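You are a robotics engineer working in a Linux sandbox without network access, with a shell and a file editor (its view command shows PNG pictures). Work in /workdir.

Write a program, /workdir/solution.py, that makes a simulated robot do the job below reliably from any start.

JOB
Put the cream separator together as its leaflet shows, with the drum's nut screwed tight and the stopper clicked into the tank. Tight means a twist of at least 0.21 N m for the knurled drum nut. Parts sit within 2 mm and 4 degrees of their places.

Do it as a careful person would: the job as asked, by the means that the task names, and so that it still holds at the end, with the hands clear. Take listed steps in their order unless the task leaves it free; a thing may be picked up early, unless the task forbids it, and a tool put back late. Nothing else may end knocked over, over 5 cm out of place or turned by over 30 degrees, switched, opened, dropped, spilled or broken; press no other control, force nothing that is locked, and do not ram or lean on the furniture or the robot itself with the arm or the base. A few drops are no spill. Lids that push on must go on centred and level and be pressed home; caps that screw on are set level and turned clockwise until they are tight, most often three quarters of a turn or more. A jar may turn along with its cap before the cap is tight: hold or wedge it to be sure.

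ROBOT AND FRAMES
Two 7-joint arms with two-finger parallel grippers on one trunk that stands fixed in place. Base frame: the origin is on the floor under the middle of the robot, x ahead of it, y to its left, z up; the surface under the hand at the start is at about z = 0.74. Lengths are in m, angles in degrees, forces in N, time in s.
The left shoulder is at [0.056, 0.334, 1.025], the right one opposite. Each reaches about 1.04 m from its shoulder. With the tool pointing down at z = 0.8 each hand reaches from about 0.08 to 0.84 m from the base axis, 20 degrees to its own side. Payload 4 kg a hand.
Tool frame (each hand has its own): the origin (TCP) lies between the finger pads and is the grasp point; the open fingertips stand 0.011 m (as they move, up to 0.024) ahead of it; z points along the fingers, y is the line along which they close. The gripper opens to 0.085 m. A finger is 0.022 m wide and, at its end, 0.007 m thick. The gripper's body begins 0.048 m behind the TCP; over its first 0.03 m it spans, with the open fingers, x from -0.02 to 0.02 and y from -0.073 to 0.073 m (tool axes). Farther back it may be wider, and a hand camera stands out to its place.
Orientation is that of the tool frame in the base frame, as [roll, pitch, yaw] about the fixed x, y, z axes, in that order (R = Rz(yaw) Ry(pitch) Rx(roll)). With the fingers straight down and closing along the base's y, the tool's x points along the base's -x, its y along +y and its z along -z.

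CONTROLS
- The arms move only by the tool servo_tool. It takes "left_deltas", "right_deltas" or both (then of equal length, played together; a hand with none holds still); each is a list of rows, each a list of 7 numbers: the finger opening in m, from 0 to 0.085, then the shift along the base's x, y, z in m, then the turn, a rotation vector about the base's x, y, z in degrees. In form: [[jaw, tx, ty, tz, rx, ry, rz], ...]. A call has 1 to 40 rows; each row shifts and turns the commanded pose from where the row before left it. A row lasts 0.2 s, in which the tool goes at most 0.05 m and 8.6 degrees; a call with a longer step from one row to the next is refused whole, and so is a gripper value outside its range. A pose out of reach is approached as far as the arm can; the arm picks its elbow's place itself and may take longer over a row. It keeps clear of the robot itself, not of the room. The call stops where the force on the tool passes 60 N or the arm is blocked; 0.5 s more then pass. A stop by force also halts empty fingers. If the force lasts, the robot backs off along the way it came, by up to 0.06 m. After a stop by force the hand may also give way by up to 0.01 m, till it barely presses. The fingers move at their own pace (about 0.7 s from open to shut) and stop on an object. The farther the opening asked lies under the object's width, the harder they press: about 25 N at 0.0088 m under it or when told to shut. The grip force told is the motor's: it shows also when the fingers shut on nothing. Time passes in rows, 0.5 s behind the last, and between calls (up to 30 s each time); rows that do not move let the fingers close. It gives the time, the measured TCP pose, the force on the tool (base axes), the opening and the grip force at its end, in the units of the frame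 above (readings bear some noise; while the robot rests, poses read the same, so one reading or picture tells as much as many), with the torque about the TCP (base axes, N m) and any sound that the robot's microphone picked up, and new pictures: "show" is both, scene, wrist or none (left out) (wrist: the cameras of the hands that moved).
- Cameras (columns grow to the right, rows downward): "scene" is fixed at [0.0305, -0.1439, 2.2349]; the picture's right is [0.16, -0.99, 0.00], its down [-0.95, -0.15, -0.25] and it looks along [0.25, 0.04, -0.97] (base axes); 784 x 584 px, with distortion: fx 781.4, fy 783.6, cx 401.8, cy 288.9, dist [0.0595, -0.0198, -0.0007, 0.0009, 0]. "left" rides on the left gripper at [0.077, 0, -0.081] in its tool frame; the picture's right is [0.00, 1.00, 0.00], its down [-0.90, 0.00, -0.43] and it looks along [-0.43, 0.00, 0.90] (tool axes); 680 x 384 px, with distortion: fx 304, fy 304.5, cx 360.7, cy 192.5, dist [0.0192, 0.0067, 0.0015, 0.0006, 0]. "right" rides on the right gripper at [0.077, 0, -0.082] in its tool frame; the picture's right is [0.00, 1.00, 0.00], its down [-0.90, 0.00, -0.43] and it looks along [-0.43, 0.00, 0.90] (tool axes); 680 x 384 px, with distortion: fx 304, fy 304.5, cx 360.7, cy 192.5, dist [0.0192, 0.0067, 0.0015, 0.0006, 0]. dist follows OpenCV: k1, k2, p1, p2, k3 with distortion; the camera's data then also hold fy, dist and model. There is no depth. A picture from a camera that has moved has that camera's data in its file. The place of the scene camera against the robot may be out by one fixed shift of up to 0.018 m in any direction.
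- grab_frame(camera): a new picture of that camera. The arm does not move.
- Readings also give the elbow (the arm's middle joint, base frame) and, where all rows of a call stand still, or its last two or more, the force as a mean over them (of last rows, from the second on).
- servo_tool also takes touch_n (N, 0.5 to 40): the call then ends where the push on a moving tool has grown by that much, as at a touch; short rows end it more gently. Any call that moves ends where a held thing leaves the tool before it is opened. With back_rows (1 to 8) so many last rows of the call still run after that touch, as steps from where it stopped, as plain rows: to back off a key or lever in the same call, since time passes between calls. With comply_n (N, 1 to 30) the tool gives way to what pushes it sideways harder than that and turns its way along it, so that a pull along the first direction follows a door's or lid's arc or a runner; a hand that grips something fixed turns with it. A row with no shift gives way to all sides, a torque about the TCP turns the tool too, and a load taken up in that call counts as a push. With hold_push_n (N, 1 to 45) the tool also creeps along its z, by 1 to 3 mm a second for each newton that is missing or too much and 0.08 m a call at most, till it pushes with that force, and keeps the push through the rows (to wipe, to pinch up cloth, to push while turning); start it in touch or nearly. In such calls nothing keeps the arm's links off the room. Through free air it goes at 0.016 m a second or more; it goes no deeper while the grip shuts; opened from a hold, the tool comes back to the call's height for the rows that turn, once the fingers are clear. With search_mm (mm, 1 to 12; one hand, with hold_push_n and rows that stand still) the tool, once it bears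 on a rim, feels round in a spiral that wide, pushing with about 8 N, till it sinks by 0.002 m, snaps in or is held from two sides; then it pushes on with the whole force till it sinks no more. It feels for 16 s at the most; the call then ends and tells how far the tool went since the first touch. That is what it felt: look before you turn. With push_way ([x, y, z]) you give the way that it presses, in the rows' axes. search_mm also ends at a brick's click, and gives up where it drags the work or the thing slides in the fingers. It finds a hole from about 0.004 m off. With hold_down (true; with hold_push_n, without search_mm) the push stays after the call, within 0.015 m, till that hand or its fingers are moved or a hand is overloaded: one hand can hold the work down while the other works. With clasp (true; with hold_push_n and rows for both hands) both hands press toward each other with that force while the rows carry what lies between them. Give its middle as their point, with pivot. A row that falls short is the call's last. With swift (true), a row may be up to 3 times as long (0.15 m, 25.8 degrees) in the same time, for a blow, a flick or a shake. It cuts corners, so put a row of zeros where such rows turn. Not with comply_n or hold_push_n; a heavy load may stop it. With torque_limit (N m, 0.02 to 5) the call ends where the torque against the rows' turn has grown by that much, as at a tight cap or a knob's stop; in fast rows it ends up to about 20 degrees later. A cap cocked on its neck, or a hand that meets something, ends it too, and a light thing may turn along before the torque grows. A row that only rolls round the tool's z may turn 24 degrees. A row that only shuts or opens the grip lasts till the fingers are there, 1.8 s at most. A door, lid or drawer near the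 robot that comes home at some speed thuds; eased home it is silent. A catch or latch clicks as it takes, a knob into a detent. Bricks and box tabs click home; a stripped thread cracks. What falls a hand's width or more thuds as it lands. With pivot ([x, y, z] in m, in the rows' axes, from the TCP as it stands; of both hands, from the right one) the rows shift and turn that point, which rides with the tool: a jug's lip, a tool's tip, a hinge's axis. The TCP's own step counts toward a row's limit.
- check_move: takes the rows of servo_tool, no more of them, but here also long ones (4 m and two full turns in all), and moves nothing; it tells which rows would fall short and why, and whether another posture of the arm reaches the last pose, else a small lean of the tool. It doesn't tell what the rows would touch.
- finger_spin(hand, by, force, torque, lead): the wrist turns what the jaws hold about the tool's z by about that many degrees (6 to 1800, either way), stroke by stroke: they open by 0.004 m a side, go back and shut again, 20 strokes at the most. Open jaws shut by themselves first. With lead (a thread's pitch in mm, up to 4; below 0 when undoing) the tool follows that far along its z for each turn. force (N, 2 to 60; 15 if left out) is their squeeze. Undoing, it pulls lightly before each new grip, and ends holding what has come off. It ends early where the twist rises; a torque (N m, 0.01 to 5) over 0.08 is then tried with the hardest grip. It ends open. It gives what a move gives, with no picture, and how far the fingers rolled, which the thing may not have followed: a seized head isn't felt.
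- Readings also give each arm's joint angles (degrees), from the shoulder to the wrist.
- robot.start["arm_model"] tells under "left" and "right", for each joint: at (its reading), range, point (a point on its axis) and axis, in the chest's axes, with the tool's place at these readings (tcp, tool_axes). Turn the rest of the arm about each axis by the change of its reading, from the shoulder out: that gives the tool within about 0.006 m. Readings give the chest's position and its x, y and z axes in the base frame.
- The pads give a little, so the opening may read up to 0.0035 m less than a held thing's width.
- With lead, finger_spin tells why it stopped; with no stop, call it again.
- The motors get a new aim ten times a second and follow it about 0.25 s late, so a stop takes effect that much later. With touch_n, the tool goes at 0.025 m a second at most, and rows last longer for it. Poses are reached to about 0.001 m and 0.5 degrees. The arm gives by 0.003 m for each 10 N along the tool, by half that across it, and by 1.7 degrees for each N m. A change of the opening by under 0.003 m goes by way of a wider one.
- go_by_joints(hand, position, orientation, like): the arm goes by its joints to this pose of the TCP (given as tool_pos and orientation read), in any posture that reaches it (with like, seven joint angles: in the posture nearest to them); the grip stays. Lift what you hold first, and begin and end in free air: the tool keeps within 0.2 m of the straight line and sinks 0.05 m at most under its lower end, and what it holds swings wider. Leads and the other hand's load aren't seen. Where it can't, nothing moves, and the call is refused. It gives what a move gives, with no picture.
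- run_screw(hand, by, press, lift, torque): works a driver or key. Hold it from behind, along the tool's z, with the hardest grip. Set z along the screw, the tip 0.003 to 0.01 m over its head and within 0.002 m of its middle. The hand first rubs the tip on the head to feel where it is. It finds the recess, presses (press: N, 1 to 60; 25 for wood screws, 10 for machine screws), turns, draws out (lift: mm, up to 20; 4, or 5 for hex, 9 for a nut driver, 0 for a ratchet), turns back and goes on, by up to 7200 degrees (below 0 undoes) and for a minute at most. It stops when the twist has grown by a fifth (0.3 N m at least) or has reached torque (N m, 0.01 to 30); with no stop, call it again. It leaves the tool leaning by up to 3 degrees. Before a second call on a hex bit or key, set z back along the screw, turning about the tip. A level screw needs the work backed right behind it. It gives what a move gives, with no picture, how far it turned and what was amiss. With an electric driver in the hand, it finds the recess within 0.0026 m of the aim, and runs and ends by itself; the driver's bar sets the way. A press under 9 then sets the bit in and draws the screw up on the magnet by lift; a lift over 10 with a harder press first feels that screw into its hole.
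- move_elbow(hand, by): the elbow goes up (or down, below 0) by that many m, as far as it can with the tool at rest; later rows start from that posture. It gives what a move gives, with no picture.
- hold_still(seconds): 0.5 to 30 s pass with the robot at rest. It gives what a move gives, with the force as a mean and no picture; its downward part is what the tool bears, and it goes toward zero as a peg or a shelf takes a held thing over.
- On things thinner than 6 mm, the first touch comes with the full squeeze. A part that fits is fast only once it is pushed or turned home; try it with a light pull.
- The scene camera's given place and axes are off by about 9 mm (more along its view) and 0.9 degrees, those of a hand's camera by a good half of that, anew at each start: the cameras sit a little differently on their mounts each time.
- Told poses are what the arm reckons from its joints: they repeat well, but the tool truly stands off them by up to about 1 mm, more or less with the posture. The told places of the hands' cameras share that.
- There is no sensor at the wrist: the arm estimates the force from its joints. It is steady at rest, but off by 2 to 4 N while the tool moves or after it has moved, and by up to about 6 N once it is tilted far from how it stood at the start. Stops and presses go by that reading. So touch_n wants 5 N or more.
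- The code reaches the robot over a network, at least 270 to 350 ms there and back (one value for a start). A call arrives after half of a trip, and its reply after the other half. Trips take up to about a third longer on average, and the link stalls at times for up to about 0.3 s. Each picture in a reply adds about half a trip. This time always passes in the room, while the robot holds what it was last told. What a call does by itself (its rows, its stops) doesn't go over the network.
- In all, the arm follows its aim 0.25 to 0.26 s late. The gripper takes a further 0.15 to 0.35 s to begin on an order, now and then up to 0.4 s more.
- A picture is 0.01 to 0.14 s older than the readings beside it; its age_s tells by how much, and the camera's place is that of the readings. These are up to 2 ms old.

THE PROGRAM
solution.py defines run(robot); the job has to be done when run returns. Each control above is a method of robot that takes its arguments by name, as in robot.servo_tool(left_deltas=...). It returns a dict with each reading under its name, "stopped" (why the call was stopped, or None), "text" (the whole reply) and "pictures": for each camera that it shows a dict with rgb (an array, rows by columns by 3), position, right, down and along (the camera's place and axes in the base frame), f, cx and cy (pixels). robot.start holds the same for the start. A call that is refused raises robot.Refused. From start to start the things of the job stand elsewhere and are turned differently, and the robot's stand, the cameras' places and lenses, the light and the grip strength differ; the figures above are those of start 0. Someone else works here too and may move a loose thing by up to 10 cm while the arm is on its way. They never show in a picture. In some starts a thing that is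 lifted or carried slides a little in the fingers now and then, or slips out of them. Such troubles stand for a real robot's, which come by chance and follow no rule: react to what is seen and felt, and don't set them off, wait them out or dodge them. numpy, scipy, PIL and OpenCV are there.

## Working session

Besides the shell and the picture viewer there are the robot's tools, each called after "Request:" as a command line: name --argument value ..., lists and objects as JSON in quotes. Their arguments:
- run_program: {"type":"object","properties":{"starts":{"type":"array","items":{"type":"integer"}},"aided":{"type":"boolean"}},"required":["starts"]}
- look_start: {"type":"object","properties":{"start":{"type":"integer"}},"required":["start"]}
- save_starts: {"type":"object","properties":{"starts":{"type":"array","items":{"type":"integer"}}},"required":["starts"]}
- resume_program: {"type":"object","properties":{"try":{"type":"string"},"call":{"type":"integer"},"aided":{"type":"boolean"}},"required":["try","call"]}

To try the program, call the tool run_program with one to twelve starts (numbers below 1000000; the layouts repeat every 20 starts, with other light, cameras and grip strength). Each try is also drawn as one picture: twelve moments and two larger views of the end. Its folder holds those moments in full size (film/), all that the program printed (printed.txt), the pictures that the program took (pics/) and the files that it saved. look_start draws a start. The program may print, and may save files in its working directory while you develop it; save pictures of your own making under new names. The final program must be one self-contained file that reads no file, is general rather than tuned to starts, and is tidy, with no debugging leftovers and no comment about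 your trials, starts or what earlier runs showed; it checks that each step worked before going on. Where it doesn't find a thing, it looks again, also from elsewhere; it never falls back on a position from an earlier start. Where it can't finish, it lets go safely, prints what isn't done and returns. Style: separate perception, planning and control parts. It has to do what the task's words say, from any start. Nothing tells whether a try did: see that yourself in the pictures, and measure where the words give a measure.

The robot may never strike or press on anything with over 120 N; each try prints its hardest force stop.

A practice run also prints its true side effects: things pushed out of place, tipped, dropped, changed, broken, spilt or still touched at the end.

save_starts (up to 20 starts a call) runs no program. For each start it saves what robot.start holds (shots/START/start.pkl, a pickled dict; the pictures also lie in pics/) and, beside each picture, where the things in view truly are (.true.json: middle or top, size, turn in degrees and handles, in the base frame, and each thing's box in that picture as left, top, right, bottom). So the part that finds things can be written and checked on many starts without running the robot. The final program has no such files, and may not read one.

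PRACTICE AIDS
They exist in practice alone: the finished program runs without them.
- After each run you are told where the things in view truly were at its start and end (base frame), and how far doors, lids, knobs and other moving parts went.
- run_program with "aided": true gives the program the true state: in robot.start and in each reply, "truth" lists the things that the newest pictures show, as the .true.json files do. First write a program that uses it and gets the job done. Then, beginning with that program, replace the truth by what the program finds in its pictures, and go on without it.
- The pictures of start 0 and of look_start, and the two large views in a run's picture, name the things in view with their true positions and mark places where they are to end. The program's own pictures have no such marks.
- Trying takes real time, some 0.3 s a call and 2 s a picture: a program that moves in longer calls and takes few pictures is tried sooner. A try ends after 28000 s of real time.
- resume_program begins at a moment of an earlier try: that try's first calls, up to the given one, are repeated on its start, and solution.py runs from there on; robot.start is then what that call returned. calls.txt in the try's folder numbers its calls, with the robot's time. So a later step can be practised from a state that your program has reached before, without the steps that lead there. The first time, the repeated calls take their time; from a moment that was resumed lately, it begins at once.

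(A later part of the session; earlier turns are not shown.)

```bash
cd /workdir; cat src/00_head.py src/10_parts.py src/20_view.py
```

```text
"""Puts the cream separator together in the order of its leaflet.

Perception matches turned-part models to the edges and colours in the hand cameras' pictures,
planning picks arm, grasp and path from the arm model and the things found, and control
carries the steps out and checks each of them.
"""
from contextlib import suppress
from dataclasses import dataclass, field, replace
from functools import cache
from itertools import islice, product

import cv2
import numpy as np
from scipy.spatial.transform import Rotation

MM = 0.001
TABLE = 0.74
UP = np.array([0.0, 0.0, 1.0])
DOWN = np.diag([-1.0, 1.0, -1.0])
UNMOVED = np.zeros((1, 3))
SIDES = ("left", "right")


def turn(axis, degrees):
    return Rotation.from_euler(axis, degrees, degrees=True).as_matrix()


def rotvec_matrix(v):
    """Rotation matrices (..., 3, 3) of rotation vectors (..., 3) in radians."""
    v = np.asarray(v, float)
    return Rotation.from_rotvec(v.reshape(-1, 3)).as_matrix().reshape(v.shape[:-1] + (3, 3))


def heading(degrees):
    a = np.radians(degrees)
    return np.stack([np.cos(a), np.sin(a), np.zeros_like(a)], -1)


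def azimuth(v):
    return np.degrees(np.arctan2(v[..., 1], v[..., 0]))


def wrap(degrees):
    return (degrees + 180) % 360 - 180


def unit(v):
    return v / (np.linalg.norm(v, axis=-1, keepdims=True) + 1e-12)


def angle_between(a, b):
    """Degrees between two unit vectors."""
    return np.degrees(np.arccos(np.clip(a @ b, -1, 1)))


def level_distance(a, b):
    return np.linalg.norm((a - b)[..., :2], axis=-1)


def at_height(p, z):
    return np.array([p[0], p[1], z])


def box_corners(low, high):
    return np.array(list(product(*zip(low, high))), float)


def box_gap(points, low, high):
    """How far the points are from a box; below 0 inside it."""
    out = np.maximum(low - points, points - high)
    return np.linalg.norm(np.maximum(out, 0), axis=-1) + np.minimum(out.max(-1), 0)


def grid(half_width, step, heights=(0.0,)):
    ticks = np.arange(-round(half_width / step), round(half_width / step) + 1) * step
    return np.stack(np.meshgrid(ticks, ticks, heights, indexing="ij"), -1).reshape(-1, 3)


# ----------------------------------------------------------------------------------------------
# The parts
# ----------------------------------------------------------------------------------------------

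class Shape:
    """A turned part, given by its section in mm: (radius, height) corners, clockwise from the top.

    The `shown` corners make the edges of the standing part; those `under` it close the section.
    `lines` are straight edges, and `blocks` boxes, of what stands out from the turned body.
    """

    def __init__(self, name, paint, shown, under=(), lines=(), blocks=()):
        self.name, self.paint = name, paint
        self.section = np.array([*shown, *under], float) * MM
        self.circles = self.section[:len(shown)]
        self.lines = np.reshape(lines, (-1, 2, 3)) * MM
        self.blocks = np.reshape(blocks, (-1, 2, 3)) * MM
        self.radius, self.height = self.section.max(0)
        self.span = np.linalg.norm([(self.radius, 0, 0), *self.blocks.reshape(-1, 3)] - self.height / 2 * UP, axis=1).max()
        self.sides = np.roll(self.section, -1, 0) - self.section
        self.normals = unit(self.sides[:, ::-1] * [-1, 1])
        self.skin, self.skin_normals = self.spread(400)

    def spread(self, count):
        """Points spread evenly over the turned surface, and their normals."""
        fine = (self.section[:, None] + np.linspace(0.01, 0.99, 50)[:, None] * self.sides[:, None]).reshape(-1, 2)
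        area = np.cumsum(fine[:, 0] * np.repeat(np.linalg.norm(self.sides, axis=1), 50))
        picks, ways = np.searchsorted(area, (np.arange(count) + 0.5) / count * area[-1]), heading(137.5 * np.arange(count))
        return tuple(rz[:, :1] * ways + rz[:, 1:] * UP for rz in (fine[picks], self.normals[picks // 50]))


def channel(half_width):
    """Edges and box of a spout's open channel, which points along the part's x."""
    lines = [[(64, s * y, 24.2), (132, s * y, 19.4)] for s in (-1, 1) for y in (half_width, half_width - 3)]
    return dict(lines=lines, blocks=[[(60, -half_width, 4), (133, half_width, 24)]])


HOUSING = Shape("housing", "blue", [(58, 75), (58, 95), (62, 95)], [(62, 70), (78, 6), (78, 0), (0, 0), (0, 75)],
                lines=[[(s * a[0], a[1], 5), (s * b[0], b[1], 5)] for s in (-1, 1)
                       for a, b in [((80, -11.8), (100, -11.8)), ((80, 11.8), (100, 11.8)), ((100, -10), (100, 10))]],
                blocks=[[(76, -11.8, 0), (100, 11.8, 8)], [(-100, -11.8, 0), (-76, 11.8, 8)]])
BASE = Shape("drum base", "grey", [(6.25, 88), (8, 85.5), (8, 32), (13.5, 27.3), (23, 18.7), (28.8, 18.3),
                                   (30.4, 13.5), (37.2, 13.5), (37, 0)], [(0, 0), (0, 88)])
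RING = Shape("sealing ring", "red", [(30.8, 1.2), (30.9, 4.2), (36.1, 3.4), (36.2, 1.2)], [(33.5, 0)])
DISC = Shape("cone disc", "grey", [(8.75, 14), (15, 14), (29.1, 1.1)], [(27, 0), (14, 12), (8.75, 12)])
PARTING = Shape("parting disc", "grey", [(8.4, 32.5), (11.8, 32.5), (11.6, 14.4), (15, 14.3), (29.1, 1.5)],
                [(27, 0), (14, 12), (8.4, 12)])
HOOD = Shape("drum hood", "grey", [(8.4, 56.5), (17.3, 56.5), (17.6, 41.3), (36.6, 24.3), (36.5, 0)],
             [(34, 0), (34, 23), (15, 40), (15, 53), (8.4, 53)])
NUT = Shape("drum nut", "yellow", [(8.4, 0), (8.2, 13), (14.7, 12.8), (14.7, 0.8)])
BLUE = Shape("blue spout", "blue", [(39.6, 8), (39.5, 24), (42.8, 24), (42.5, 11), (58, 11.5), (57.8, 42), (62.1, 42),
                                    (62.1, 8)], [(57, 8), (57, 0), (54, 0), (54, 8)], **channel(16))
YELLOW = Shape("yellow spout", "yellow", [(28.6, 8), (28.5, 24), (31.8, 24), (31.5, 11), (58, 11.5), (57.8, 45),
                                          (62.1, 45), (62.1, 8)], [(57, 8), (57, 0), (54, 0), (54, 8)], **channel(11))
CHAMBER = Shape("float chamber", "grey", [(24, 11), (23.8, 21.6), (27.2, 21.7), (27, 11), (58, 11.5), (57.8, 43),
                                          (62.2, 43), (62.2, 8)], [(57, 8), (57, 0), (0, 0), (0, 11)])
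FLOAT = Shape("float", "red", [(7, 27.2), (7, 13.5), (22, 12.3), (22, 2.5)], [(20, 0), (0, 0), (0, 27.2)])
TANK = Shape("milk tank", "grey", [(5.6, 22), (5.6, 11), (57.8, 11), (86.8, 45.5), (86.8, 100), (90.2, 100), (90.2, 44)],
             [(60, 8), (57, 8), (57, 0), (0, 0), (0, 22)])
STOPPER = Shape("stopper", "black", [(10, 115.5), (9.7, 99), (4.8, 96), (4.8, 21), (16, 13.8), (15.8, 1.2)],
                [(14, 0), (0, 0), (0, 115.5)])
PEG = Shape("peg", "wood", [(7, 34), (7, 26), (11.5, 26), (11.5, 0)], [(0, 0), (0, 34)])


@dataclass(eq=False)
class Body:
    """A shape at a pose: `p` is the middle of its foot and `R` its axes."""
    shape: Shape
    p: np.ndarray
    R: np.ndarray = field(default_factory=lambda: np.eye(3))
    match: float = 0.0

    @property
    def tilt(self):
        return angle_between(self.R[:, 2], UP)

    @property
    def yaw(self):
        return azimuth(self.R[:, 0])

    @property
    def middle(self):
        return self.p + self.R[:, 2] * self.shape.height / 2

    @property
    def bottom(self):
        """The height of its lowest point."""
        return self.p[2] + (self.shape.section @ [-np.hypot(*self.R[:2, 2]), self.R[2, 2]]).min()

    @property
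    def skin(self):
        """Points on what faces up; the sides mirror the table's colour."""
        upper = self.shape.skin[self.shape.skin_normals @ self.R[2] > 0.4]
        return self.world(upper[::max(1, len(upper) // 40)])

    @property
    def hulls(self):
        """Sets of points whose convex hulls make up the body, with a small margin."""
        turned = (self.shape.section[:, None, :1] + 2 * MM) * heading(np.arange(0, 360, 15)) + self.shape.section[:, None, 1:] * UP
        return [self.world(points) for points in (turned.reshape(-1, 3), *(box_corners(*block) for block in self.shape.blocks))]

    def world(self, points):
        return points @ self.R.T + self.p

    def local(self, points):
        return (points - self.p) @ self.R

    def moved(self, step):
        """The body shifted by step[:3] and turned about its foot by the rotation vector step[3:]."""
        return replace(self, p=self.p + step[:3], R=rotvec_matrix(step[3:]) @ self.R)

    def gap(self, points):
        """How far the points are from the body; below 0 inside it."""
        shape, local = self.shape, self.local(points)
        offset = np.stack([np.hypot(local[:, 0], local[:, 1]), local[:, 2]], -1)[:, None] - shape.section
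        share = np.clip((offset * shape.sides).sum(-1) / (shape.sides ** 2).sum(-1), 0, 1)
        gap = np.linalg.norm(offset - share[..., None] * shape.sides, axis=-1).min(1)
        beside = (offset[..., 1] > 0) != (offset[..., 1] > shape.sides[:, 1])
        inside = (beside & ((offset * shape.normals).sum(-1) * shape.sides[:, 1] > 0)).sum(1) % 2
        return np.min([np.where(inside, -gap, gap), *(box_gap(local, *block) for block in shape.blocks)], 0)


def finger_tip(jaw):
    """How far the fingertips stand ahead of the TCP at this opening."""
    return np.sqrt(0.0571 ** 2 - (jaw / 2 - 0.005) ** 2) - 0.0325


# ----------------------------------------------------------------------------------------------
# Perception: pictures
# ----------------------------------------------------------------------------------------------

CAMERA_PLACE = np.array([0.077, 0.0, -0.0812])
EDGE_WAYS = 8


@dataclass
class Camera:
    """What is learnt about a hand camera: its mount's error (shift, turn) and the hue it gives the table."""
    mount: np.ndarray = field(default_factory=lambda: np.zeros(6))
    table_hue: np.ndarray = field(default_factory=lambda: np.array([0.19, -0.235]))


def finger_hulls(jaw):
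    """Convex pieces, in the tool frame, that cover the fingers at this opening."""
    half, tip = jaw / 2, finger_tip(jaw)
    pad = box_corners((-0.011, half, tip - 0.038), (0.011, half + 0.008, tip))
    heel = box_corners((-0.014, half + 0.002, tip - 0.052), (0.014, half + 0.017, tip - 0.036))
    knuckle = box_corners((-0.014, half + 0.012, tip - 0.062), (0.014, half + 0.032, tip - 0.046))
    root = box_corners((-0.02, 0.004, -0.082), (0.02, 0.062, -0.07))
    link = box_corners((-0.02, half + 0.001, tip - 0.052), (0.02, half + 0.014, tip - 0.04))
    pieces = [np.vstack([pad, heel]), np.vstack([heel, knuckle]), np.vstack([link, knuckle, root])]
    return [piece * [1, side, 1] for piece in pieces for side in (-1, 1)]


class View:
    """An undistorted hand camera picture with its pose, edges and colours."""

    def __init__(self, picture, camera, tool_p, tool_R, jaw):
        self.camera, self.tool_p, self.tool_R, self.jaw = camera, tool_p, tool_R, jaw
        self.axes = Rotation.from_matrix(np.array([picture[k] for k in ("right", "down", "along")]).T).as_matrix()
        self.focal = np.array([picture["f"], picture.get("fy", picture["f"])])
        self.centre = np.array([picture["cx"], picture["cy"]])
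        K = np.array([[self.focal[0], 0, self.centre[0]], [0, self.focal[1], self.centre[1]], [0, 0, 1]])
        self.size = np.array(picture["rgb"].shape[1::-1])
        maps = cv2.initUndistortRectifyMap(K, np.array(picture.get("dist", np.zeros(5))), None, K,
                                           tuple(self.size), cv2.CV_32FC1)
        self.rgb = cv2.remap(picture["rgb"], *maps, cv2.INTER_CUBIC, borderMode=cv2.BORDER_REPLICATE)
        self.framed = cv2.remap(np.ones(self.size[::-1], np.uint8), *maps, cv2.INTER_NEAREST)
        self.smooth = cv2.GaussianBlur(np.log(self.rgb + np.float32(25)), (0, 0), 0.7)
        self.hue = self.smooth[..., ::2] - self.smooth[..., 1:2]
        self.edges = self.edge_maps()
        self.update()

    def update(self):
        """Takes over what is known of the camera by now."""
        self.R, self.eye = self.pose(self.camera.mount)
        free = self.framed.copy()
        for hull in finger_hulls(self.jaw):
            pixels = self.project(hull @ self.tool_R.T + self.tool_p)
            cv2.fillConvexPoly(free, cv2.convexHull(pixels.astype(np.int32)), 0)
        self.free = cv2.erode(free, np.ones((9, 9)), borderValue=0).astype(bool)
        self.paint = self.paints()

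    def pose(self, mount):
        return self.axes @ rotvec_matrix(mount[3:]), self.tool_p + self.tool_R @ (CAMERA_PLACE + mount[:3])

    def project(self, points, mount=None):
        R, eye = (self.R, self.eye) if mount is None else self.pose(mount)
        seen = (points - eye) @ R
        return seen[..., :2] / np.maximum(seen[..., 2:], 0.005) * self.focal + self.centre

    def spots(self, points, shifts=None):
        """Flat indices of the points' pixels, a row for each shift; what is out of the picture lands on its border."""
        seen = np.float32((points - self.eye) @ self.R)
        x, y, z = seen.T if shifts is None else np.float32(shifts @ self.R).T[:, :, None] + seen.T[:, None]
        z = np.maximum(z, 0.005)
        column, row = (np.clip(a / z * float(f) + float(c + 0.5), 0, int(n - 1)).astype(np.int32)
                       for a, f, c, n in zip((x, y), self.focal, self.centre, self.size))
        return row * int(self.size[0]) + column

    def sees(self, points):
        return self.free.take(self.spots(points))

    def on_table(self):
        """Where each pixel's ray meets the table's plane."""
        pixels = np.dstack(np.meshgrid(*map(np.arange, self.size)))
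        rays = np.dstack([(pixels - self.centre) / self.focal, np.ones(self.size[::-1])]) @ self.R.T
        return self.eye + rays * (TABLE - self.eye[2]) / np.minimum(rays[..., 2:], -0.01)

    def across(self, points, tangents):
        """Pixels of edge points, and the edges' normals in the picture."""
        pixels = self.project(points)
        along = unit(self.project(points + 1e-4 * tangents) - pixels)
        return pixels, along[:, ::-1] * [1, -1]

    def edge_maps(self):
        """For each direction, how clearly (0 to 255) an edge with that normal passes each pixel."""
        gx, gy = (cv2.Sobel(self.smooth, -1, *d, scale=1 / 8) for d in ((1, 0), (0, 1)))
        xx, xy, yy = (cv2.transform(a * b, np.ones((1, 3))) for a, b in ((gx, gx), (gx, gy), (gy, gy)))
        maps = []
        for a in np.arange(EDGE_WAYS) * np.pi / EDGE_WAYS:
            aligned = ((xx - yy) * float(np.cos(2 * a)) + 2 * xy * float(np.sin(2 * a))) / (xx + yy + 1e-9)
            strength = np.sqrt(xx + yy) * np.maximum(aligned, 0) ** 2
            maps.append((255 * strength / (strength + 0.04)).astype(np.uint8))
        return np.array(maps)

    def find_edges(self, pixels, normals, reach):
        """The offset along each normal to the likeliest edge within reach, and that edge's weight."""
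        steps = np.arange(-reach - 1.5, reach + 1.51, 0.5)
        line = (pixels[:, None] + steps[:, None] * normals[:, None]).astype(np.float32)
        tangent = (normals[:, None, ::-1] * [1, -1]).astype(np.float32)
        profile = sum(cv2.remap(self.smooth, line + s * tangent, None, cv2.INTER_LINEAR) for s in (-1, 0, 1)) / 3
        slope = np.linalg.norm(profile[:, 2:] - profile[:, :-2], axis=2)
        before, here, after = slope[:, :-2], slope[:, 1:-1], slope[:, 2:]
        offsets = steps[2:-2] + 0.25 * (before - after) / np.minimum(before - 2 * here + after, -1e-6)
        clear = np.where((here >= before) & (here > after), here ** 2 / (here ** 2 + 0.03 ** 2), 0)
        best = np.argmax(clear * here ** 0.3 * np.exp(-(steps[2:-2] / reach) ** 2), 1)
        rows = np.arange(len(pixels))
        return np.clip(offsets[rows, best], -reach - 1, reach + 1), clear[rows, best]

    def paints(self):
        """Masks of the pixels that show each paint; hues count from the table's."""
        red, blue = np.moveaxis(self.hue - self.camera.table_hue, -1, 0)
        light = self.smooth.mean(-1)
        neutral = (red > -0.3) & (red < -0.085) & (blue > 0.12)
        glare = self.rgb[..., :2].min(-1) > 243
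        masks = {"blue": (red < -0.26) & (blue > 0.28), "red": red > 0.17, "yellow": (blue < -0.13) | glare,
                 "grey": neutral, "black": neutral & (light < np.median(light[self.free]) - 0.25),
                 "wood": np.hypot(red, blue) < 0.1}
        return {name: mask & self.free for name, mask in masks.items()}

    def shows(self, paint, points):
        return self.paint[paint].take(self.spots(points))
```

```bash
cd /workdir; cat src/30_fit.py src/40_find.py src/42_scan.py
```

```text
# ----------------------------------------------------------------------------------------------
# Perception: matching models to pictures
# ----------------------------------------------------------------------------------------------

def hides(body, points, eye):
    """Which of the points the body's turned surface hides from the eye."""
    shape = body.shape
    start = body.local(points)
    ray = unit(body.local(eye) - start)
    (nr, nz), level = shape.normals.T, (shape.normals * shape.section).sum(1)
    rest, climb = level - nz * start[:, 2:], nz * ray[:, 2:]
    a = nr ** 2 * (ray[:, :2] ** 2).sum(1)[:, None] - climb ** 2
    b = nr ** 2 * (ray[:, :2] * start[:, :2]).sum(1)[:, None] + rest * climb
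    c = nr ** 2 * (start[:, :2] ** 2).sum(1)[:, None] - rest ** 2
    root = np.sqrt(np.maximum(b * b - a * c, 0))
    t = (-b + np.array([root, -root])) / np.where(np.abs(a) < 1e-12, 1e-12, a)
    hit = start[:, None] + t[..., None] * ray[:, None]
    offset = np.stack([np.hypot(hit[..., 0], hit[..., 1]), hit[..., 2]], -1) - shape.section
    share = (offset * shape.sides).sum(-1) / (shape.sides ** 2).sum(-1)
    on_side = (np.abs((offset * shape.normals).sum(-1)) < 1e-6) & (share >= 0) & (share <= 1)
    return (on_side & (t > 0.5 * MM) & (t < np.linalg.norm(points - eye, axis=1)[:, None])).any((0, 2))


def uncovered(points, view, bodies):
    """Which of the points none of the bodies hides."""
    middles = np.array([body.middle for body in bodies]) - view.eye
    sizes = np.array([body.shape.radius ** 2 + body.shape.height ** 2 / 4 for body in bodies])
    crossed = (middles ** 2).sum(1) - (unit(points - view.eye) @ middles.T) ** 2 < sizes
    seen = np.ones(len(points), bool)
    for i in np.flatnonzero(crossed.any(0)):
        near = seen & crossed[:, i]
        seen[near] = ~hides(bodies[i], points[near], view.eye)
    return seen


def along(start, end, spacing):
    count = int(np.linalg.norm(end - start) / spacing) + 1
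    return start + (np.arange(count)[:, None] + 0.5) / count * (end - start), np.tile(unit(end - start), (count, 1))


def outline(body, view, others=(), lines=True):
    """Points and tangents, in the body's frame, of its edges and silhouette that the view shows."""
    shape, eye = body.shape, body.local(view.eye)
    spacing = max(2 * MM, shape.radius / 9)
    corners = shape.circles if body.tilt < 30 else np.vstack([shape.section, shape.section[:1]])
    runs = [along(*line, spacing / 2) for line in shape.lines] if lines else []
    for radius, z in corners[:len(shape.section)][corners[:len(shape.section), 0] > 0]:
        angles = np.linspace(0, 360, max(12, int(2 * np.pi * radius / spacing)), endpoint=False)
        runs.append((radius * heading(angles) + z * UP, heading(angles + 90)))
    for a, b, (nr, nz) in zip(corners, corners[1:], shape.normals):
        facing = (nr * a[0] + nz * (a[1] - eye[2])) / (max(nr, 1e-6) * np.hypot(*eye[:2]) + 1e-12)
        if nr > 0 and abs(facing) < 1 and abs(a[1] - b[1]) > 3 * MM:
            for way in heading(azimuth(eye) + np.degrees(np.arccos(facing)) * np.array([-1, 1])):
                runs.append(along(a[0] * way + a[1] * UP, b[0] * way + b[1] * UP, spacing))
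    points, tangents = (np.vstack(column) for column in zip(*runs))
    seen = uncovered(body.world(points), view, [body, *others])
    return points[seen], tangents[seen]


def edge_scores(body, views, shifts, others=()):
    """For each shift of the body, how well (0 to 1) its outline lies on edges in the views."""
    total, count = np.zeros(len(shifts)), np.full(len(shifts), 10.0)
    for view in views:
        points, tangents = outline(body, view, others, lines=False)
        points = body.world(points)
        normals = view.across(points, tangents @ body.R.T)[1]
        ways = np.round(azimuth(normals) / 180 * EDGE_WAYS).astype(int) % EDGE_WAYS
        spots = view.spots(points, shifts)
        free = view.free.take(spots)
        total += (view.edges.take(spots + ways * view.free.size) * free).sum(1) / 255
        count += free.sum(1)
    return total / count


def best_shift(body, views, shifts, others=()):
    scores = edge_scores(body, views, shifts, others)
    return replace(body, p=body.p + shifts[scores.argmax()], match=scores.max())


@dataclass
class Sighting:
    """Outline points of a body (in its frame) paired with the edges that a view shows next to them."""
    view: View
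    points: np.ndarray
    pixels: np.ndarray
    normals: np.ndarray
    weights: np.ndarray

    def errors(self, body, mount=None):
        return ((self.view.project(body.world(self.points), mount) - self.pixels) * self.normals).sum(1)


def sight(body, views, reach, others=(), lines=True):
    found = []
    for view in views:
        points, tangents = outline(body, view, others, lines)
        seen = view.sees(body.world(points))
        points, tangents = points[seen], tangents[seen]
        if len(points) >= 8:
            pixels, normals = view.across(body.world(points), tangents @ body.R.T)
            offsets, weights = view.find_edges(pixels, normals, reach)
            found.append(Sighting(view, points, pixels + offsets[:, None] * normals, normals, weights))
    return found


def robust_step(errors, weights, pull, spread, scale):
    """The parameter step that best zeroes errors(step), outliers aside, held to `pull` by `spread`."""
    start = errors(np.zeros(len(spread)))
    J = np.array([(errors(step) - start) / 1e-6 for step in 1e-6 * np.eye(len(spread))]).T
    prior, step = 4.0 / spread ** 2, np.zeros(len(spread))
    for _ in range(5):
        w = weights / (1 + ((start + J @ step) / scale) ** 2) ** 2
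        step = np.linalg.solve((J.T * w) @ J + np.diag(prior), prior * pull - (J.T * w) @ start)
    return step


def fit(body, views, spread, others=(), reaches=(4, 3, 2, 2), lines=True):
    """Moves the body onto the views' edges; `spread` tells how far (m, m, m, degrees...) it may be off."""
    spread = np.maximum(np.r_[spread[:3], np.radians(spread[3:])], 1e-6)
    gone = np.zeros(6)
    for reach in reaches:
        sightings = sight(body, views, reach, others, lines)
        if not sightings:
            return replace(body, match=0.0)
        weights = np.concatenate([s.weights for s in sightings])

        def errors(step):
            moved = body.moved(step)
            return np.concatenate([s.errors(moved) for s in sightings])

        step = robust_step(errors, weights, -gone, spread, reach / 2)
        match = (weights * np.exp(-0.5 * errors(step) ** 2)).sum() / (len(weights) + 10)
        body, gone = replace(body.moved(step), match=match), gone + step
    return body


# ----------------------------------------------------------------------------------------------
# Perception: finding things
# ----------------------------------------------------------------------------------------------

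TILE = 0.06


def learn_table(view):
    """Takes the camera's hue of the table from the brown that the view shows on it."""
    points = grid(0.25, 0.01) + [0.5, 0, TABLE]
    hue = view.hue.reshape(-1, 2)[view.spots(points[view.sees(points)])]
    for reach in (0.15, 0.08):
        near = np.linalg.norm(hue - view.camera.table_hue, axis=1) < reach
        if near.sum() > 50:
            view.camera.table_hue = np.median(hue[near], 0)
    view.update()


def paint_scores(body, views, shifts, others=(), weights=None):
    """For each shift of the body, the share of its surface that shows its paint, or the mean of the pixels' weights."""
    total, count, points = np.zeros(len(shifts)), np.full(len(shifts), 20.0), body.skin
    for view, weight in zip(views, weights or [view.paint[body.shape.paint] for view in views]):
        spots = view.spots(points[uncovered(points, view, [body, *others])], shifts)
        total += weight.take(spots).sum(1)
        count += view.free.take(spots).sum(1)
    return total / count


def calibrate(views, housing):
    """Sets the mount of the views' camera so that they agree on the housing, which is returned."""
    camera = views[0].camera
    showing = [view for view in views if view.sees(housing.skin).mean() > 0.6]
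    spread = np.r_[0.02, 0.02, np.full(3, 6 * MM), np.radians(np.full(3, 0.6))]
    for half_width in (0.03, 0.008, 0.002):
        sightings = []
        for view in showing:
            alone = best_shift(housing, [view], grid(half_width, half_width / 14, half_width * np.linspace(-0.7, 0.7, 9)))
            alone = fit(alone, [view], (0.005, 0.005, 0.005, 0, 0, 0), reaches=(2, 2), lines=False)
            if alone.match > 0.25:
                sightings += sight(alone, [view], 1.5, lines=False)
        if len(sightings) < 3:
            return None
        weights = np.concatenate([s.weights for s in sightings])
        for scale in (30, 8, 2, 0.7):
            def errors(step):
                moved = replace(housing, p=housing.p + np.r_[step[:2], 0])
                return np.concatenate([s.errors(moved, camera.mount + step[2:]) for s in sightings])

            step = robust_step(errors, weights, -np.r_[0, 0, camera.mount], spread, scale)
            housing, camera.mount = replace(housing, p=housing.p + np.r_[step[:2], 0]), camera.mount + step[2:]
        for view in views:
            view.update()
    return fit(housing, showing, (0.002, 0.002, 0, 0, 0, 0), reaches=(2,), lines=False)


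def aim_lugs(housing, views):
    """Turns the housing to where the views show its two lugs, the front one toward the robot."""
    views = nearest_views(views, housing.skin)
    turned = [fit(replace(housing, R=turn("z", yaw)), views, (0, 0, 0, 0, 0, 4), reaches=(4, 2)) for yaw in range(-60, 61, 5)]
    return fit(max(turned, key=lambda body: body.match), views, (0, 0, 0, 0, 0, 2))


def spot_housing(views):
    """A first, rough place of the housing from any one of the views, or None."""
    best = None
    for view, centre in product(views, grid(0.36, 3 * TILE) + [0.55, 0, TABLE]):
        body, shifts = Body(HOUSING, centre), grid(1.5 * TILE, 0.01)
        blue = shifts[paint_scores(body, [view], shifts) > 0.45]
        if len(blue):
            shifts = np.unique(np.round((blue[:, None] + grid(0.0025, 0.0025, (-0.008, 0, 0.008))) / 0.0025).reshape(-1, 3), axis=0)
            found = best_shift(body, [view], shifts * 0.0025)
            best = found if best is None or found.match > best.match else best
    return best and Body(HOUSING, at_height(best.p, TABLE), match=best.match)



class Room:
    """The bare table, the walls at its back and right, and the leaflet, as the views show them."""
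    CELL = 0.005
    LEAFLET_WIDTH, LEAFLET_HEIGHT, LEAFLET_DEPTH, LEAFLET_SLOPE = 0.42, 0.27, 0.2, 60

    def __init__(self, views):
        cells = grid(0.65, self.CELL) + [0.65, 0, TABLE]
        count = round(np.sqrt(len(cells)))
        votes = sum(view.shows("wood", cells).astype(int) for view in views)
        self.corner, self.map = cells[0], (votes > 1).reshape(count, count)
        x, y = cells[::count, 0], cells[:count, 1]
        self.right = y[np.argmax(self.map[(x > 0.42) & (x < 0.9)].mean(0) > 0.15)]
        self.back = x[::-1][np.argmax(self.map[::-1, (y > self.right) & (y < self.right + 0.3)].mean(1) > 0.15)]
        self.leaflet_p, self.leaflet_R = self.find_leaflet()

    @property
    def leaflet_face(self):
        slant = turn("y", 90 - self.LEAFLET_SLOPE)
        half, length = self.LEAFLET_WIDTH / 2 + 0.01, self.LEAFLET_HEIGHT / slant[2, 2]
        return self.leaflet_p + box_corners((-0.01, -half, 0), (0, half, length)) @ (self.leaflet_R @ slant).T

    def bare(self, points):
        index = np.clip(np.round((points - self.corner) / self.CELL).astype(int), 0, len(self.map) - 1)
        return self.map[index[..., 0], index[..., 1]]

    def free(self, bodies):
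        """Counts the table under and just behind these bodies as bare."""
        cells = grid(0.65, self.CELL) + [0.65, 0, TABLE + 0.015]
        for body in bodies:
            covered = (level_distance(cells, body.p) < body.shape.radius + 0.02) | (body.gap(cells) < 0.02)
            self.map |= covered.reshape(self.map.shape)

    def find_leaflet(self):
        """The middle and axes of its foot: a covered strip with bare table before it and at its ends."""
        half = self.LEAFLET_WIDTH / 2
        inside = np.array(list(product((0.008, 0.05, 0.1), np.linspace(0.008 - half, half - 0.008, 15), [0])))
        outside = np.array([*product([-0.008], np.linspace(-half, half, 30), [0]),
                            *product((0.0, 0.01, 0.02, 0.03), (-half - 0.02, half + 0.02), [0])])
        feet = grid(0.25, self.CELL) + [self.back - 0.27, 0.15, TABLE]
        turns = [turn("z", yaw) for yaw in range(-30, 31, 3)]
        scores = np.array([self.bare(feet[:, None] + outside @ R.T).mean(1) - self.bare(feet[:, None] + inside @ R.T).mean(1)
                           for R in turns])
        which, where = np.unravel_index(scores.argmax(), scores.shape)
        return feet[where], turns[which]

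    def gap(self, points):
        """How far the points are from the walls and the leaflet."""
        deep, aside, high = np.moveaxis((points - self.leaflet_p) @ self.leaflet_R, -1, 0)
        slope = np.radians(self.LEAFLET_SLOPE)
        out = np.array([high * np.cos(slope) - deep * np.sin(slope), deep - self.LEAFLET_DEPTH,
                        np.abs(aside) - self.LEAFLET_WIDTH / 2, high - self.LEAFLET_HEIGHT])
        leaflet = np.hypot(np.maximum(out[[0, 1, 3]].max(0), 0), np.maximum(out[2], 0)) + np.minimum(out.max(0), 0)
        return np.minimum(leaflet, np.minimum(points[..., 1] - self.right, self.back - points[..., 0]))

    def tiles(self, centre=(0.6, 0), half_width=0.6):
        """Middles of the squares around the centre where a part may stand."""
        tiles = grid(half_width, TILE) + at_height(centre, TABLE)
        return tiles[(self.gap(tiles) > -TILE / 2) & (tiles[:, 0] > 0.22) & (tiles[:, 1] < 0.62)]


BOARD, RAILS, PEGS = TABLE + 0.0095, TABLE + 0.0195, TABLE + 0.0245


class Ground:
    """The table top and the drying board, whose place the discs on its pegs give away."""
    PEG_PLACES = np.array(list(product((-0.1, -0.01), (-0.095, 0, 0.095), [0])))
    BOXES = np.array([[(-145, -145, -10), (145, 145, 0)], *([(x - 3, 53, 0), (x + 3, 137, 10)] for x in (70, 110))]) * MM

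    def __init__(self, discs):
        places = np.array([at_height(disc.p, BOARD) for disc in discs])

        def misfit(board):
            apart = level_distance(places[:, None], board[0] + self.PEG_PLACES @ board[1].T)
            return np.minimum(apart.min(1), 0.01).sum()

        turns = [turn("z", yaw) for yaw in np.arange(-40, 40, 0.5)]
        self.p, self.R = min(((p - R @ peg, R) for p, R, peg in product(places, turns, self.PEG_PLACES)), key=misfit)
        self.pegs = [Body(PEG, self.p + self.R @ place) for place in self.PEG_PLACES]

    def board_gap(self, points):
        return np.min([box_gap((points - self.p) @ self.R, *box) for box in self.BOXES], 0)

    def level(self, points):
        """The height of the table or the board under the points."""
        return np.where(box_gap((points * [1, 1, 0] + BOARD * UP - self.p) @ self.R, *self.BOXES[0]) < 1e-6, BOARD, TABLE)

    def gap(self, points):
        gap = np.minimum(points[:, 2] - TABLE, self.board_gap(points))
        low = gap < 0.09
        gap[low] = np.min([gap[low], *(peg.gap(points[low]) for peg in self.pegs)], 0)
        return gap


RESTS = {BASE: (BOARD, TABLE), HOOD: (BOARD, TABLE), RING: (RAILS,), DISC: (PEGS,), PARTING: (PEGS,)}
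GOOD_MATCH, CLOSE_MATCH = 0.58, 0.42


def nearest_views(views, points, count=6):
    """The views that show the points best."""
    shares = [view.sees(points).mean() for view in views]
    ranked = sorted((np.linalg.norm(view.eye - points.mean(0)) / share, i)
                    for i, (view, share) in enumerate(zip(views, shares)) if share > 0)
    return [views[i] for _, i in ranked[:count]]


def scan(shape, views, tiles, heights, others):
    """Places in the tiles where the views show the shape's paint and edges, the likeliest first."""
    found, middle = [], np.mean(heights)
    for tile in tiles:
        body, shifts = Body(shape, at_height(tile, middle)), grid(TILE / 2, 0.005)
        apart = [max(shape.radius, o.shape.radius) + 0.5 * min(shape.radius, o.shape.radius) for o in others]
        shifts = shifts[(level_distance(tile + shifts[:, None], np.array([o.p for o in others])) > apart).all(1)]
        around = tile + grid(TILE / 2 + shape.radius, 0.004, (body.skin[:, 2].mean() - TABLE,))
        near = nearest_views(views, tile + grid(TILE / 2, TILE / 2, (shape.height,)), 5)
        if len(shifts) and sum(view.shows(shape.paint, around).sum() > 15 for view in near) > len(near) / 2:
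            shifts = shifts[paint_scores(body, near, shifts, others) > 0.48]
            if len(shifts):
                shifts = (shifts[:, None] + grid(0.0017, 0.0017, heights - middle)).reshape(-1, 3)
                found.append(best_shift(body, near, shifts, others))
    found.sort(key=lambda body: -body.match)
    return [body for i, body in enumerate(found) if all(level_distance(body.p, b.p) > shape.radius for b in found[:i])]


def aim_channel(spout, views, others):
    """Turns a spout to where the views show its channel."""
    floor = np.array(list(product(np.linspace(0.075, 0.125, 6), (-0.005, 0.005), [0.012])))
    yaws = np.arange(0, 360, 2.0)
    points = np.array([spout.p + floor @ (spout.R @ turn("z", yaw)).T for yaw in yaws]).reshape(-1, 3)
    hits, count = np.zeros(len(points)), np.full(len(points), 0.5)
    for view in views:
        seen = view.sees(points) & uncovered(points, view, [spout, *others])
        hits, count = hits + (seen & view.shows(spout.shape.paint, points)), count + seen
    for other in others:
        hits[level_distance(points, other.p) < other.shape.radius] = 0
    scores = hits.reshape(len(yaws), -1).sum(1) / count.reshape(len(yaws), -1).sum(1)
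    scores = sum(np.roll(scores, k) for k in range(-2, 3))
    return replace(spout, R=spout.R @ turn("z", yaws[scores.argmax()]))


def shows_channel(body, views, others):
    """Whether the views show enough of a spout's channel to tell how it is turned."""
    if not body.shape.lines.size:
        return False
    points = body.world(np.vstack([along(*line, 0.005)[0] for line in body.shape.lines]))
    return any((view.sees(points) & uncovered(points, view, [body, *others])).mean() > 0.35 for view in views)


def trim_channel(body, views, others):
    """Turns a spout onto the edges of its channel; these lie so close that the fit needs many starts."""
    if not shows_channel(body, views, others):
        return body
    turned = (replace(body, R=body.R @ turn("z", yaw)) for yaw in np.arange(-9, 9.1, 1.5))
    return max((fit(start, views, (0.0005, 0.0005, 0.0003, 0, 0, 1), others, reaches=(2, 1.5)) for start in turned),
               key=lambda spout: spout.match)


def settle(body, views, others):
    """The body fitted closely; one that fits badly may lean on the board's edge."""
    views = nearest_views(views, body.skin)
    best = fit(body, views, (0.004, 0.004, 0, 0, 0, 0), others, lines=False)
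    if body.shape.lines.size:
        return trim_channel(aim_channel(best, views, others), views, others)
    if body.shape in (BASE, HOOD) and len(views) > 1:
        middle = at_height(body.p, (TABLE + BOARD) / 2)
        leaning = [best_shift(Body(body.shape, middle, rotvec_matrix(np.radians(9) * heading(way))), views,
                              grid(0.014, 0.002), others) for way in np.arange(0, 360, 30.0)]
        leaning = fit(max(leaning, key=lambda b: b.match), views, (0.004, 0.004, 0.003, 4, 4, 0), others)
        if leaning.tilt > 2.5 and leaning.match > best.match:
            return leaning
    return best


def find(shape, views, tiles, others, count):
    """Up to `count` bodies of that shape that stand in the tiles."""
    rough = scan(shape, views, tiles, np.array(RESTS.get(shape, [TABLE])), others)
    found = [settle(body, views, others) for body in rough[:count + 3] if body.match > 0.25]
    if shape is PARTING:
        found = [body for body in found if body.match > 0.85 * settle(Body(DISC, body.p), views, others).match]
    return sorted((body for body in found if body.match > GOOD_MATCH), key=lambda body: -body.match)[:count]
```

```bash
cd /workdir; cat src/44_track.py src/46_fallen.py src/50_kin.py src/55_world.py
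```

```text
def refind(body, views, others):
    """The body fitted anew near where it was, or None if the views don't show it there."""
    near = best_shift(body, views, grid(0.012, 0.001), others)
    near = fit(near, views, (0.002, 0.002, 0.0003, 0, 0, 0), others, lines=False)
    return trim_channel(near, views, others) if near.match > CLOSE_MATCH else None


def fit_freely(body, views, others, firmness=1):
    """Fits place and tilt. A single view tells depth badly, so a known height and tilt should be kept firmly."""
    spread = (0.002, 0.002, *np.divide((0.002, 2, 2), firmness), 0)
    return fit(body, views, spread, others, reaches=(5, 4, 3, 2, 2), lines=False)


def likeliest(expected, rivals, views, others):
    """The body fitted near where it is expected, unless one of the rivals fits clearly better."""
    def merit(body):
        apart = np.linalg.norm(body.middle - expected.middle) / MM + angle_between(body.R[:, 2], expected.R[:, 2])
        return body.match + 0.4 * paint_scores(body, views, UNMOVED, others)[0] - 0.006 * min(apart, 15)

    near = fit_freely(expected, views, others, firmness=4)
    far = max((fit_freely(body, views, others) for body in sorted(rivals, key=lambda body: -body.match)[:5]), key=merit)
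    return trim_channel(far if merit(far) > merit(near) + 0.03 else near, views, others)


def find_held(expected, view, pads, swing):
    """A held body's pose; it may have slid along the pads, or swung about their middle by that many degrees."""
    slides = grid(0.014, 0.001)[:, [0, 2, 1]] @ view.tool_R.T
    swings = rotvec_matrix(np.radians(np.arange(-swing, swing + 1, 3.0))[:, None] * view.tool_R[:, 1])
    rivals = [best_shift(Body(expected.shape, pads + R @ (expected.p - pads), R @ expected.R), [view], slides) for R in swings]
    return likeliest(expected, rivals, [view], ())


def find_set_down(target, views, others):
    """A body's pose near its target, where it may have come to rest too high or askew."""
    leans = [np.eye(3), *rotvec_matrix(np.radians(6) * heading(np.arange(0, 360, 45.0)))]
    shifts = grid(0.005, 0.001, np.arange(-0.005, 0.013, 0.001))
    rivals = [best_shift(replace(target, R=R @ target.R), views, shifts, others) for R in leans]
    return likeliest(target, rivals, views, others)


def in_place(body, target):
    off = body.middle - target.middle
    turned = body.shape.lines.size and abs(wrap(body.yaw - target.yaw)) > 2.2
    return np.hypot(*off[:2]) < 0.0022 and abs(off[2]) < 0.0032 and body.tilt < 3 and not turned


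def unexplained(view, paint, world, others):
    """For each pixel: 1 where it shows the paint against the table, less where something known may account for that."""
    weights = np.ones(view.size[::-1], np.float32)
    covers = [(0.25 if other.shape.paint in (paint, "grey") else 0.5, hull) for other in others for hull in other.hulls]
    if paint in ("grey", "black"):
        behind = view.on_table()
        weights *= world.room.bare(behind) & (behind[..., 0] > world.front - 0.05)
        covers.append((0.0, world.room.leaflet_face))
    for weight, hull in sorted(covers, key=lambda cover: -cover[0]):
        cv2.fillConvexPoly(weights, cv2.convexHull(view.project(hull).clip(-9999, 9999).astype(np.int32)), weight)
    return weights * view.paint[paint]


def blurred(weights, view, size, place):
    """The weights averaged over what looks that large at the place."""
    pixels = 1 + int(size * view.focal[0] / np.linalg.norm(view.eye - place))
    return cv2.blur(weights, (pixels, pixels))


def stray_places(shape, views, weights, points):
    """Those of the points, well apart, about which the views agree on unexplained paint; the likeliest first."""
    votes, seen = np.ones(len(points)), np.zeros(len(points))
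    for view, weight in zip(views, weights):
        spots = view.spots(points)
        free = view.free.take(spots)
        votes *= np.where(free, 0.003 + blurred(weight ** 2, view, 1.2 * shape.span, points.mean(0)).take(spots), 1)
        seen += free
    votes = np.where(seen > 1, votes ** (1 / np.maximum(seen, 1)) * seen / (seen + 1), 0)
    while votes.max() > 0.012:
        place = points[votes.argmax()]
        votes[level_distance(points, place) < 1.2 * shape.span] = 0
        yield place


def poses_about(shape, middle, views, weights, others):
    """For each way that its axis may point, the pose near that middle that the views bear out best."""
    step = shape.span / 8
    coarse, fine = grid(7 * step, step, np.arange(-7, 8) * step), grid(step / 3, step / 3, np.arange(-1, 2) * step / 3)
    weights = [blurred(np.maximum(weight, 0.25 * view.paint[shape.paint]), view, step, middle)
               for view, weight in zip(views, weights)]
    for i in range(160):
        R = turn("z", 137.5 * i) @ turn("y", np.degrees(np.arccos(1 - i / 79.5)))
        body = Body(shape, middle - R[:, 2] * shape.height / 2, R)
        shifts = coarse[coarse[:, 2] + body.bottom > TABLE - step]
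        if len(shifts):
            shifts = shifts[np.argsort(-paint_scores(body, views, shifts, (), weights))[:30]]
            yield best_shift(body, views, (shifts[:, None] + fine).reshape(-1, 3), others)


def fit_fallen(body, views, others):
    """Fits the whole pose from a rough one. A part that is alike on both faces stands on the lower one."""
    body = fit(body, views, (0.005, 0.005, 0.005, 10, 10, 10), others, reaches=(8, 6, 4, 3, 2, 2, 2), lines=False)
    if body.shape in (RING, NUT) and body.tilt > 90:
        body = replace(body, p=body.world(body.shape.height * UP), R=body.R @ turn("x", 180))
    return body


def has_room(body, others):
    """Whether the body could be there, and isn't one of the others."""
    points = body.world(body.shape.skin)
    return body.bottom > TABLE - 0.004 and all(
        np.quantile(other.gap(points), 0.02) > -0.004 and np.linalg.norm(other.p - body.p) > 0.002 for other in others)


def find_fallen(shape, views, world, others, centre, half_width, guesses):
    """A part in any pose within that square, or at one of the guesses; else None."""
    weights = {view: unexplained(view, shape.paint, world, others) for view in views}
    points = grid(half_width, 0.006, np.arange(0.006, world.top[2] + shape.span - TABLE + 0.03, 0.008)) + at_height(centre, TABLE)
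    points = points[(points[:, 2] < TABLE + 0.13) | (level_distance(points, world.top) < 0.08)]
    points = points[(world.room.gap(points) > 0) & (points[:, 0] > world.front - 0.1)]
    found = []

    def weigh(starts, near):
        for body in (fit_fallen(start, near, others) for start in starts):
            if body.match > CLOSE_MATCH and has_room(body, others):
                found.append((body.match + 0.4 * paint_scores(body, near, UNMOVED, others, [weights[v] for v in near])[0], body))

    weigh(guesses, views)
    for middle in islice(stray_places(shape, views, weights.values(), points), 4):
        near = nearest_views(views, middle + grid(shape.span, shape.span), 4)
        rough = sorted(poses_about(shape, middle, near, [weights[view] for view in near], others), key=lambda body: -body.match)
        weigh(islice((body for body in rough if all(np.linalg.norm(other.p - body.p) > 0.006 for other in others)), 16), near)
        if any(merit > 0.92 and body.match > 0.68 for merit, body in found):
            break
    return max(found, key=lambda pair: pair[0])[1] if found else None


def measure(body, views, world, others):
    """A rough pose fitted to close views, or None if they don't bear it out; near enough to upright is upright."""
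    body = fit_fallen(best_shift(body, views, grid(0.005, 0.001, np.arange(-0.005, 0.0051, 0.001)), others), views, others)
    if body.tilt < 12:
        level = world.ground.level(body.p)
        upright = Body(body.shape, at_height(body.p, level if abs(body.p[2] - level) < 0.003 else body.p[2]))
        body = likeliest(upright, [body], views, others) if not body.shape.lines.size else body
    if body.shape.lines.size:
        body = trim_channel(aim_channel(body, views, others), views, others)
    return body if body.match > 0.5 and has_room(body, others) else None

# ----------------------------------------------------------------------------------------------
# Planning: the arm
# ----------------------------------------------------------------------------------------------

WRIST_BACK = 0.309


@dataclass(eq=False)
class Pose:
    p: np.ndarray
    R: np.ndarray

    def shifted(self, by):
        return Pose(self.p + by, self.R)

    def lifted_to(self, z):
        return Pose(at_height(self.p, z), self.R)


def tool_axes(yaw, lean=0.0):
    """The tool pointing down, turned by yaw; a lean swings the wrist to the camera's side."""
    return turn("z", yaw) @ turn("y", -lean) @ DOWN


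def split_turn(R):
    """A tool orientation as its yaw and the rotation vector of what lean is left."""
    quaternion = Rotation.from_matrix(R @ DOWN).as_quat()
    yaw = np.degrees(2 * np.arctan2(quaternion[2], quaternion[3]))
    return yaw, Rotation.from_matrix(turn("z", -yaw) @ R @ DOWN).as_rotvec()


class Kinematics:
    """One arm's model; all methods work on many postures at once."""

    def __init__(self, start, side):
        model = start["arm_model"][side]
        chest, axes = np.array(start["chest position"]), np.array(start["chest axes"])
        self.zero = np.array(model["at"])
        self.low, self.high = np.array(model["range"]).T
        self.points = chest + np.array(model["point"]) @ axes
        self.axes = unit(np.array(model["axis"]) @ axes)
        self.tcp = chest + np.array(model["tcp"]) @ axes
        self.tool = Rotation.from_matrix((np.array(model["tool_axes"]) @ axes).T).as_matrix()
        self.shoulder, self.sense = self.points[1], np.sign(self.axes[0, 2])
        self.swivel = {"left": 0.0, "right": 20.0}[side]

    def forward(self, q):
        """The TCP, the tool's axes, and each joint's point and axis."""
        q = np.atleast_2d(q)
        turns = rotvec_matrix(np.radians(q - self.zero)[:, :, None] * self.axes)
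        R, t = np.tile(np.eye(3), (len(q), 1, 1)), np.zeros((len(q), 3))
        points, axes = [], []
        for j in range(7):
            points.append(R @ self.points[j] + t)
            axes.append(R @ self.axes[j])
            R = R @ turns[:, j]
            t = points[-1] - R @ self.points[j]
        return R @ self.tcp + t, R @ self.tool, np.stack(points, 1), np.stack(axes, 1)

    def approach(self, q, p, R, joints, rounds):
        """Moves these joints, as little as may be, toward the poses; gives the angles and their margin."""
        q = np.array(q, float)
        for _ in range(rounds):
            tcp, tool, points, axes = self.forward(q)
            error = np.hstack([p - tcp, 0.3 * Rotation.from_matrix(R @ tool.transpose(0, 2, 1)).as_rotvec()])
            J = np.concatenate([np.cross(axes, tcp[:, None] - points), 0.3 * axes], 2)[:, joints]
            step = np.linalg.solve(J @ J.transpose(0, 2, 1) + 1e-4 * np.eye(len(joints)), J @ error[:, :, None])[:, :, 0]
            q[:, joints] += np.degrees(step * np.minimum(1, 0.4 / (np.abs(step).max(1, keepdims=True) + 1e-9)))
            q[:, 3] = np.maximum(q[:, 3], 3.0)
        return q, np.abs(error).max(1) < 5e-4

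    def margin(self, q):
        return np.minimum(q - self.low, self.high - q).min(-1)

    def inverse(self, poses):
        """Joint angles with the elbow up, and how far they are from their limits (below 0: out of reach)."""
        p, R = np.array([pose.p for pose in poses]), np.array([pose.R for pose in poses])
        q = np.tile([0.0, 30.0, self.swivel, 80.0, 0.0, 70.0, 0.0], (len(p), 1))
        q[:, 0] = self.sense * azimuth(p - WRIST_BACK * R[:, :, 2] - self.shoulder) + self.swivel * 0.7
        q[:, 6] = self.sense * wrap(azimuth(R[:, :, 1]) - azimuth(self.forward(q)[1][:, :, 1]))
        q, reached = self.approach(q, p, R, [0, 1, 3, 4, 5, 6], 14)
        q[:, 6] = wrap(q[:, 6])
        return q, np.where(reached, self.margin(q), -1.0)

    def follows(self, q, poses, room):
        """Whether the arm, moving its joints least, gets through the poses with its elbow off the walls."""
        q = np.atleast_2d(q)
        for pose in poses:
            q, reached = self.approach(q, pose.p[None], pose.R[None], list(range(7)), 4)
            if not reached[0] or self.margin(q)[0] < 2 or q[0, 3] < 12 or room.gap(self.forward(q)[2][0, 3]) < 0.055:
                return False
        return True

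    def sweep(self, q, start, goal):
        """The turn about the vertical from start to goal, the way round that the wrist can go."""
        change = self.inverse([goal])[0][0] - q
        likely = self.sense * (change[0] + change[6] - 0.7 * change[2])
        return likely + wrap(split_turn(goal.R)[0] - split_turn(start.R)[0] - likely)


def between(start, goal, sweep, shares):
    """Poses on the straight way; what the hand holds turns about the vertical only, if it does in all."""
    (yaw, lean), end_lean = split_turn(start.R), split_turn(goal.R)[1]
    return [Pose(start.p + s * (goal.p - start.p),
                 turn("z", yaw + s * sweep) @ rotvec_matrix(lean + s * (end_lean - lean)) @ DOWN) for s in shares]



# ----------------------------------------------------------------------------------------------
# Planning: what is in the way
# ----------------------------------------------------------------------------------------------

IDLE_HAND = Shape("idle hand", "black", [(0, 450), (100, 450), (100, 60), (55, -20), (0, -20)])
PAD_BALLS = 12


def in_hand(body, pose):
    """The body in the frame of a tool at that pose."""
    return replace(body, p=(body.p - pose.p) @ pose.R, R=pose.R.T @ body.R)


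def carried(held, pose):
    """Where a held body is with the tool at that pose."""
    return replace(held, p=pose.p + pose.R @ held.p, R=pose.R @ held.R)


def carrier(held, body):
    """The tool pose that puts a held body at this one's pose."""
    R = body.R @ held.R.T
    return Pose(body.p - R @ held.p, R)


def hand_balls(jaw):
    """Balls (x, y, z, radius in the tool frame) that cover the hand; those of the pads come first."""
    half, tip = jaw / 2, finger_tip(jaw)
    pads = [(x, s * (half + 0.004), tip - z, 0.006) for x in (-0.005, 0.005) for s in (-1, 1) for z in (0.006, 0.017, 0.028)]
    links = [(0, s * (half + y), tip - z, 0.014) for s in (-1, 1) for y, z in ((0.008, 0.044), (0.019, 0.056))]
    palm = [(0, y * max(0.03, half + 0.011), -0.069, 0.021) for y in (-1, -0.5, 0, 0.5, 1)]
    wrist = [(0, -0.015, -0.1, 0.04), (0, 0.015, -0.1, 0.04), *((0, 0, -z, 0.05) for z in (0.14, 0.18, 0.22, 0.26, 0.31))]
    cameras = [(0.083, 0, -0.094, 0.026), (0.05, 0, -0.11, 0.025), *((0.06, y, -0.17, 0.03) for y in (-0.022, 0.022))]
    return np.array(pads + links + palm + wrist + cameras)


def load_balls(held):
    """Points, as balls in the tool frame, that cover a held body."""
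    shape = held.shape
    ways = heading(np.linspace(0, 360, max(8, int(shape.radius / 0.002)), endpoint=False))
    outer = [(r, z) for r, z in shape.section if r >= shape.section[shape.section[:, 1] <= z + MM, 0].max() - MM]
    points = [shape.spread(int(3000 * shape.span))[0], *(r * ways + z * UP for r, z in outer if r)]
    points += [low + box_corners((0, 0, 0), (1, 1, 1)) * (high - low) * [share, 1, 1]
               for low, high in shape.blocks for share in np.linspace(0.2, 1, 5)]
    return np.pad(held.world(np.vstack(points)), ((0, 0), (0, 1)))


def gaps(poses, balls, obstacles):
    """For each tool pose and each obstacle, its least gap (0.05 m at most) from the balls."""
    R, p = np.array([pose.R for pose in poses]), np.array([pose.p for pose in poses])
    points = (balls[:, :3] @ R.transpose(0, 2, 1) + p[:, None]).reshape(-1, 3)
    radii = np.tile(balls[:, 3], len(poses))
    found = np.full((len(obstacles), len(points)), 0.05)
    for gap, obstacle in zip(found, obstacles):
        near = np.ones(len(points), bool)
        if isinstance(obstacle, Body):
            near = np.linalg.norm(points - obstacle.middle, axis=1) < obstacle.shape.span + 0.05 + radii
        if near.any():
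            gap[near] = np.minimum(0.05, obstacle.gap(points[near]) - radii[near])
    return found.reshape(len(obstacles), len(poses), -1).min(2).T


def clearance(poses, balls, obstacles):
    return gaps(poses, balls, obstacles).min(1)


@dataclass
class World:
    """The room, the ground, the stack from the housing up, the loose parts, and the nearest x sure to be table."""
    room: Room
    ground: Ground
    stack: list
    loose: list
    front: float

    @property
    def top(self):
        """The middle of the stack's top."""
        return max((body.world(body.shape.height * UP) for body in self.stack), key=lambda point: point[2])

    def others(self, body=None):
        return [other for other in self.stack + self.loose if other is not body]

    def obstacles(self, body=None):
        return [self.room, self.ground, *self.others(body)]


def build_world(room, housing, loose):
    room.free([housing, *loose])
    ground = Ground([body for body in loose if body.shape in (DISC, PARTING)])
    return World(room, ground, [housing], loose, min(body.p[0] for body in loose))
```

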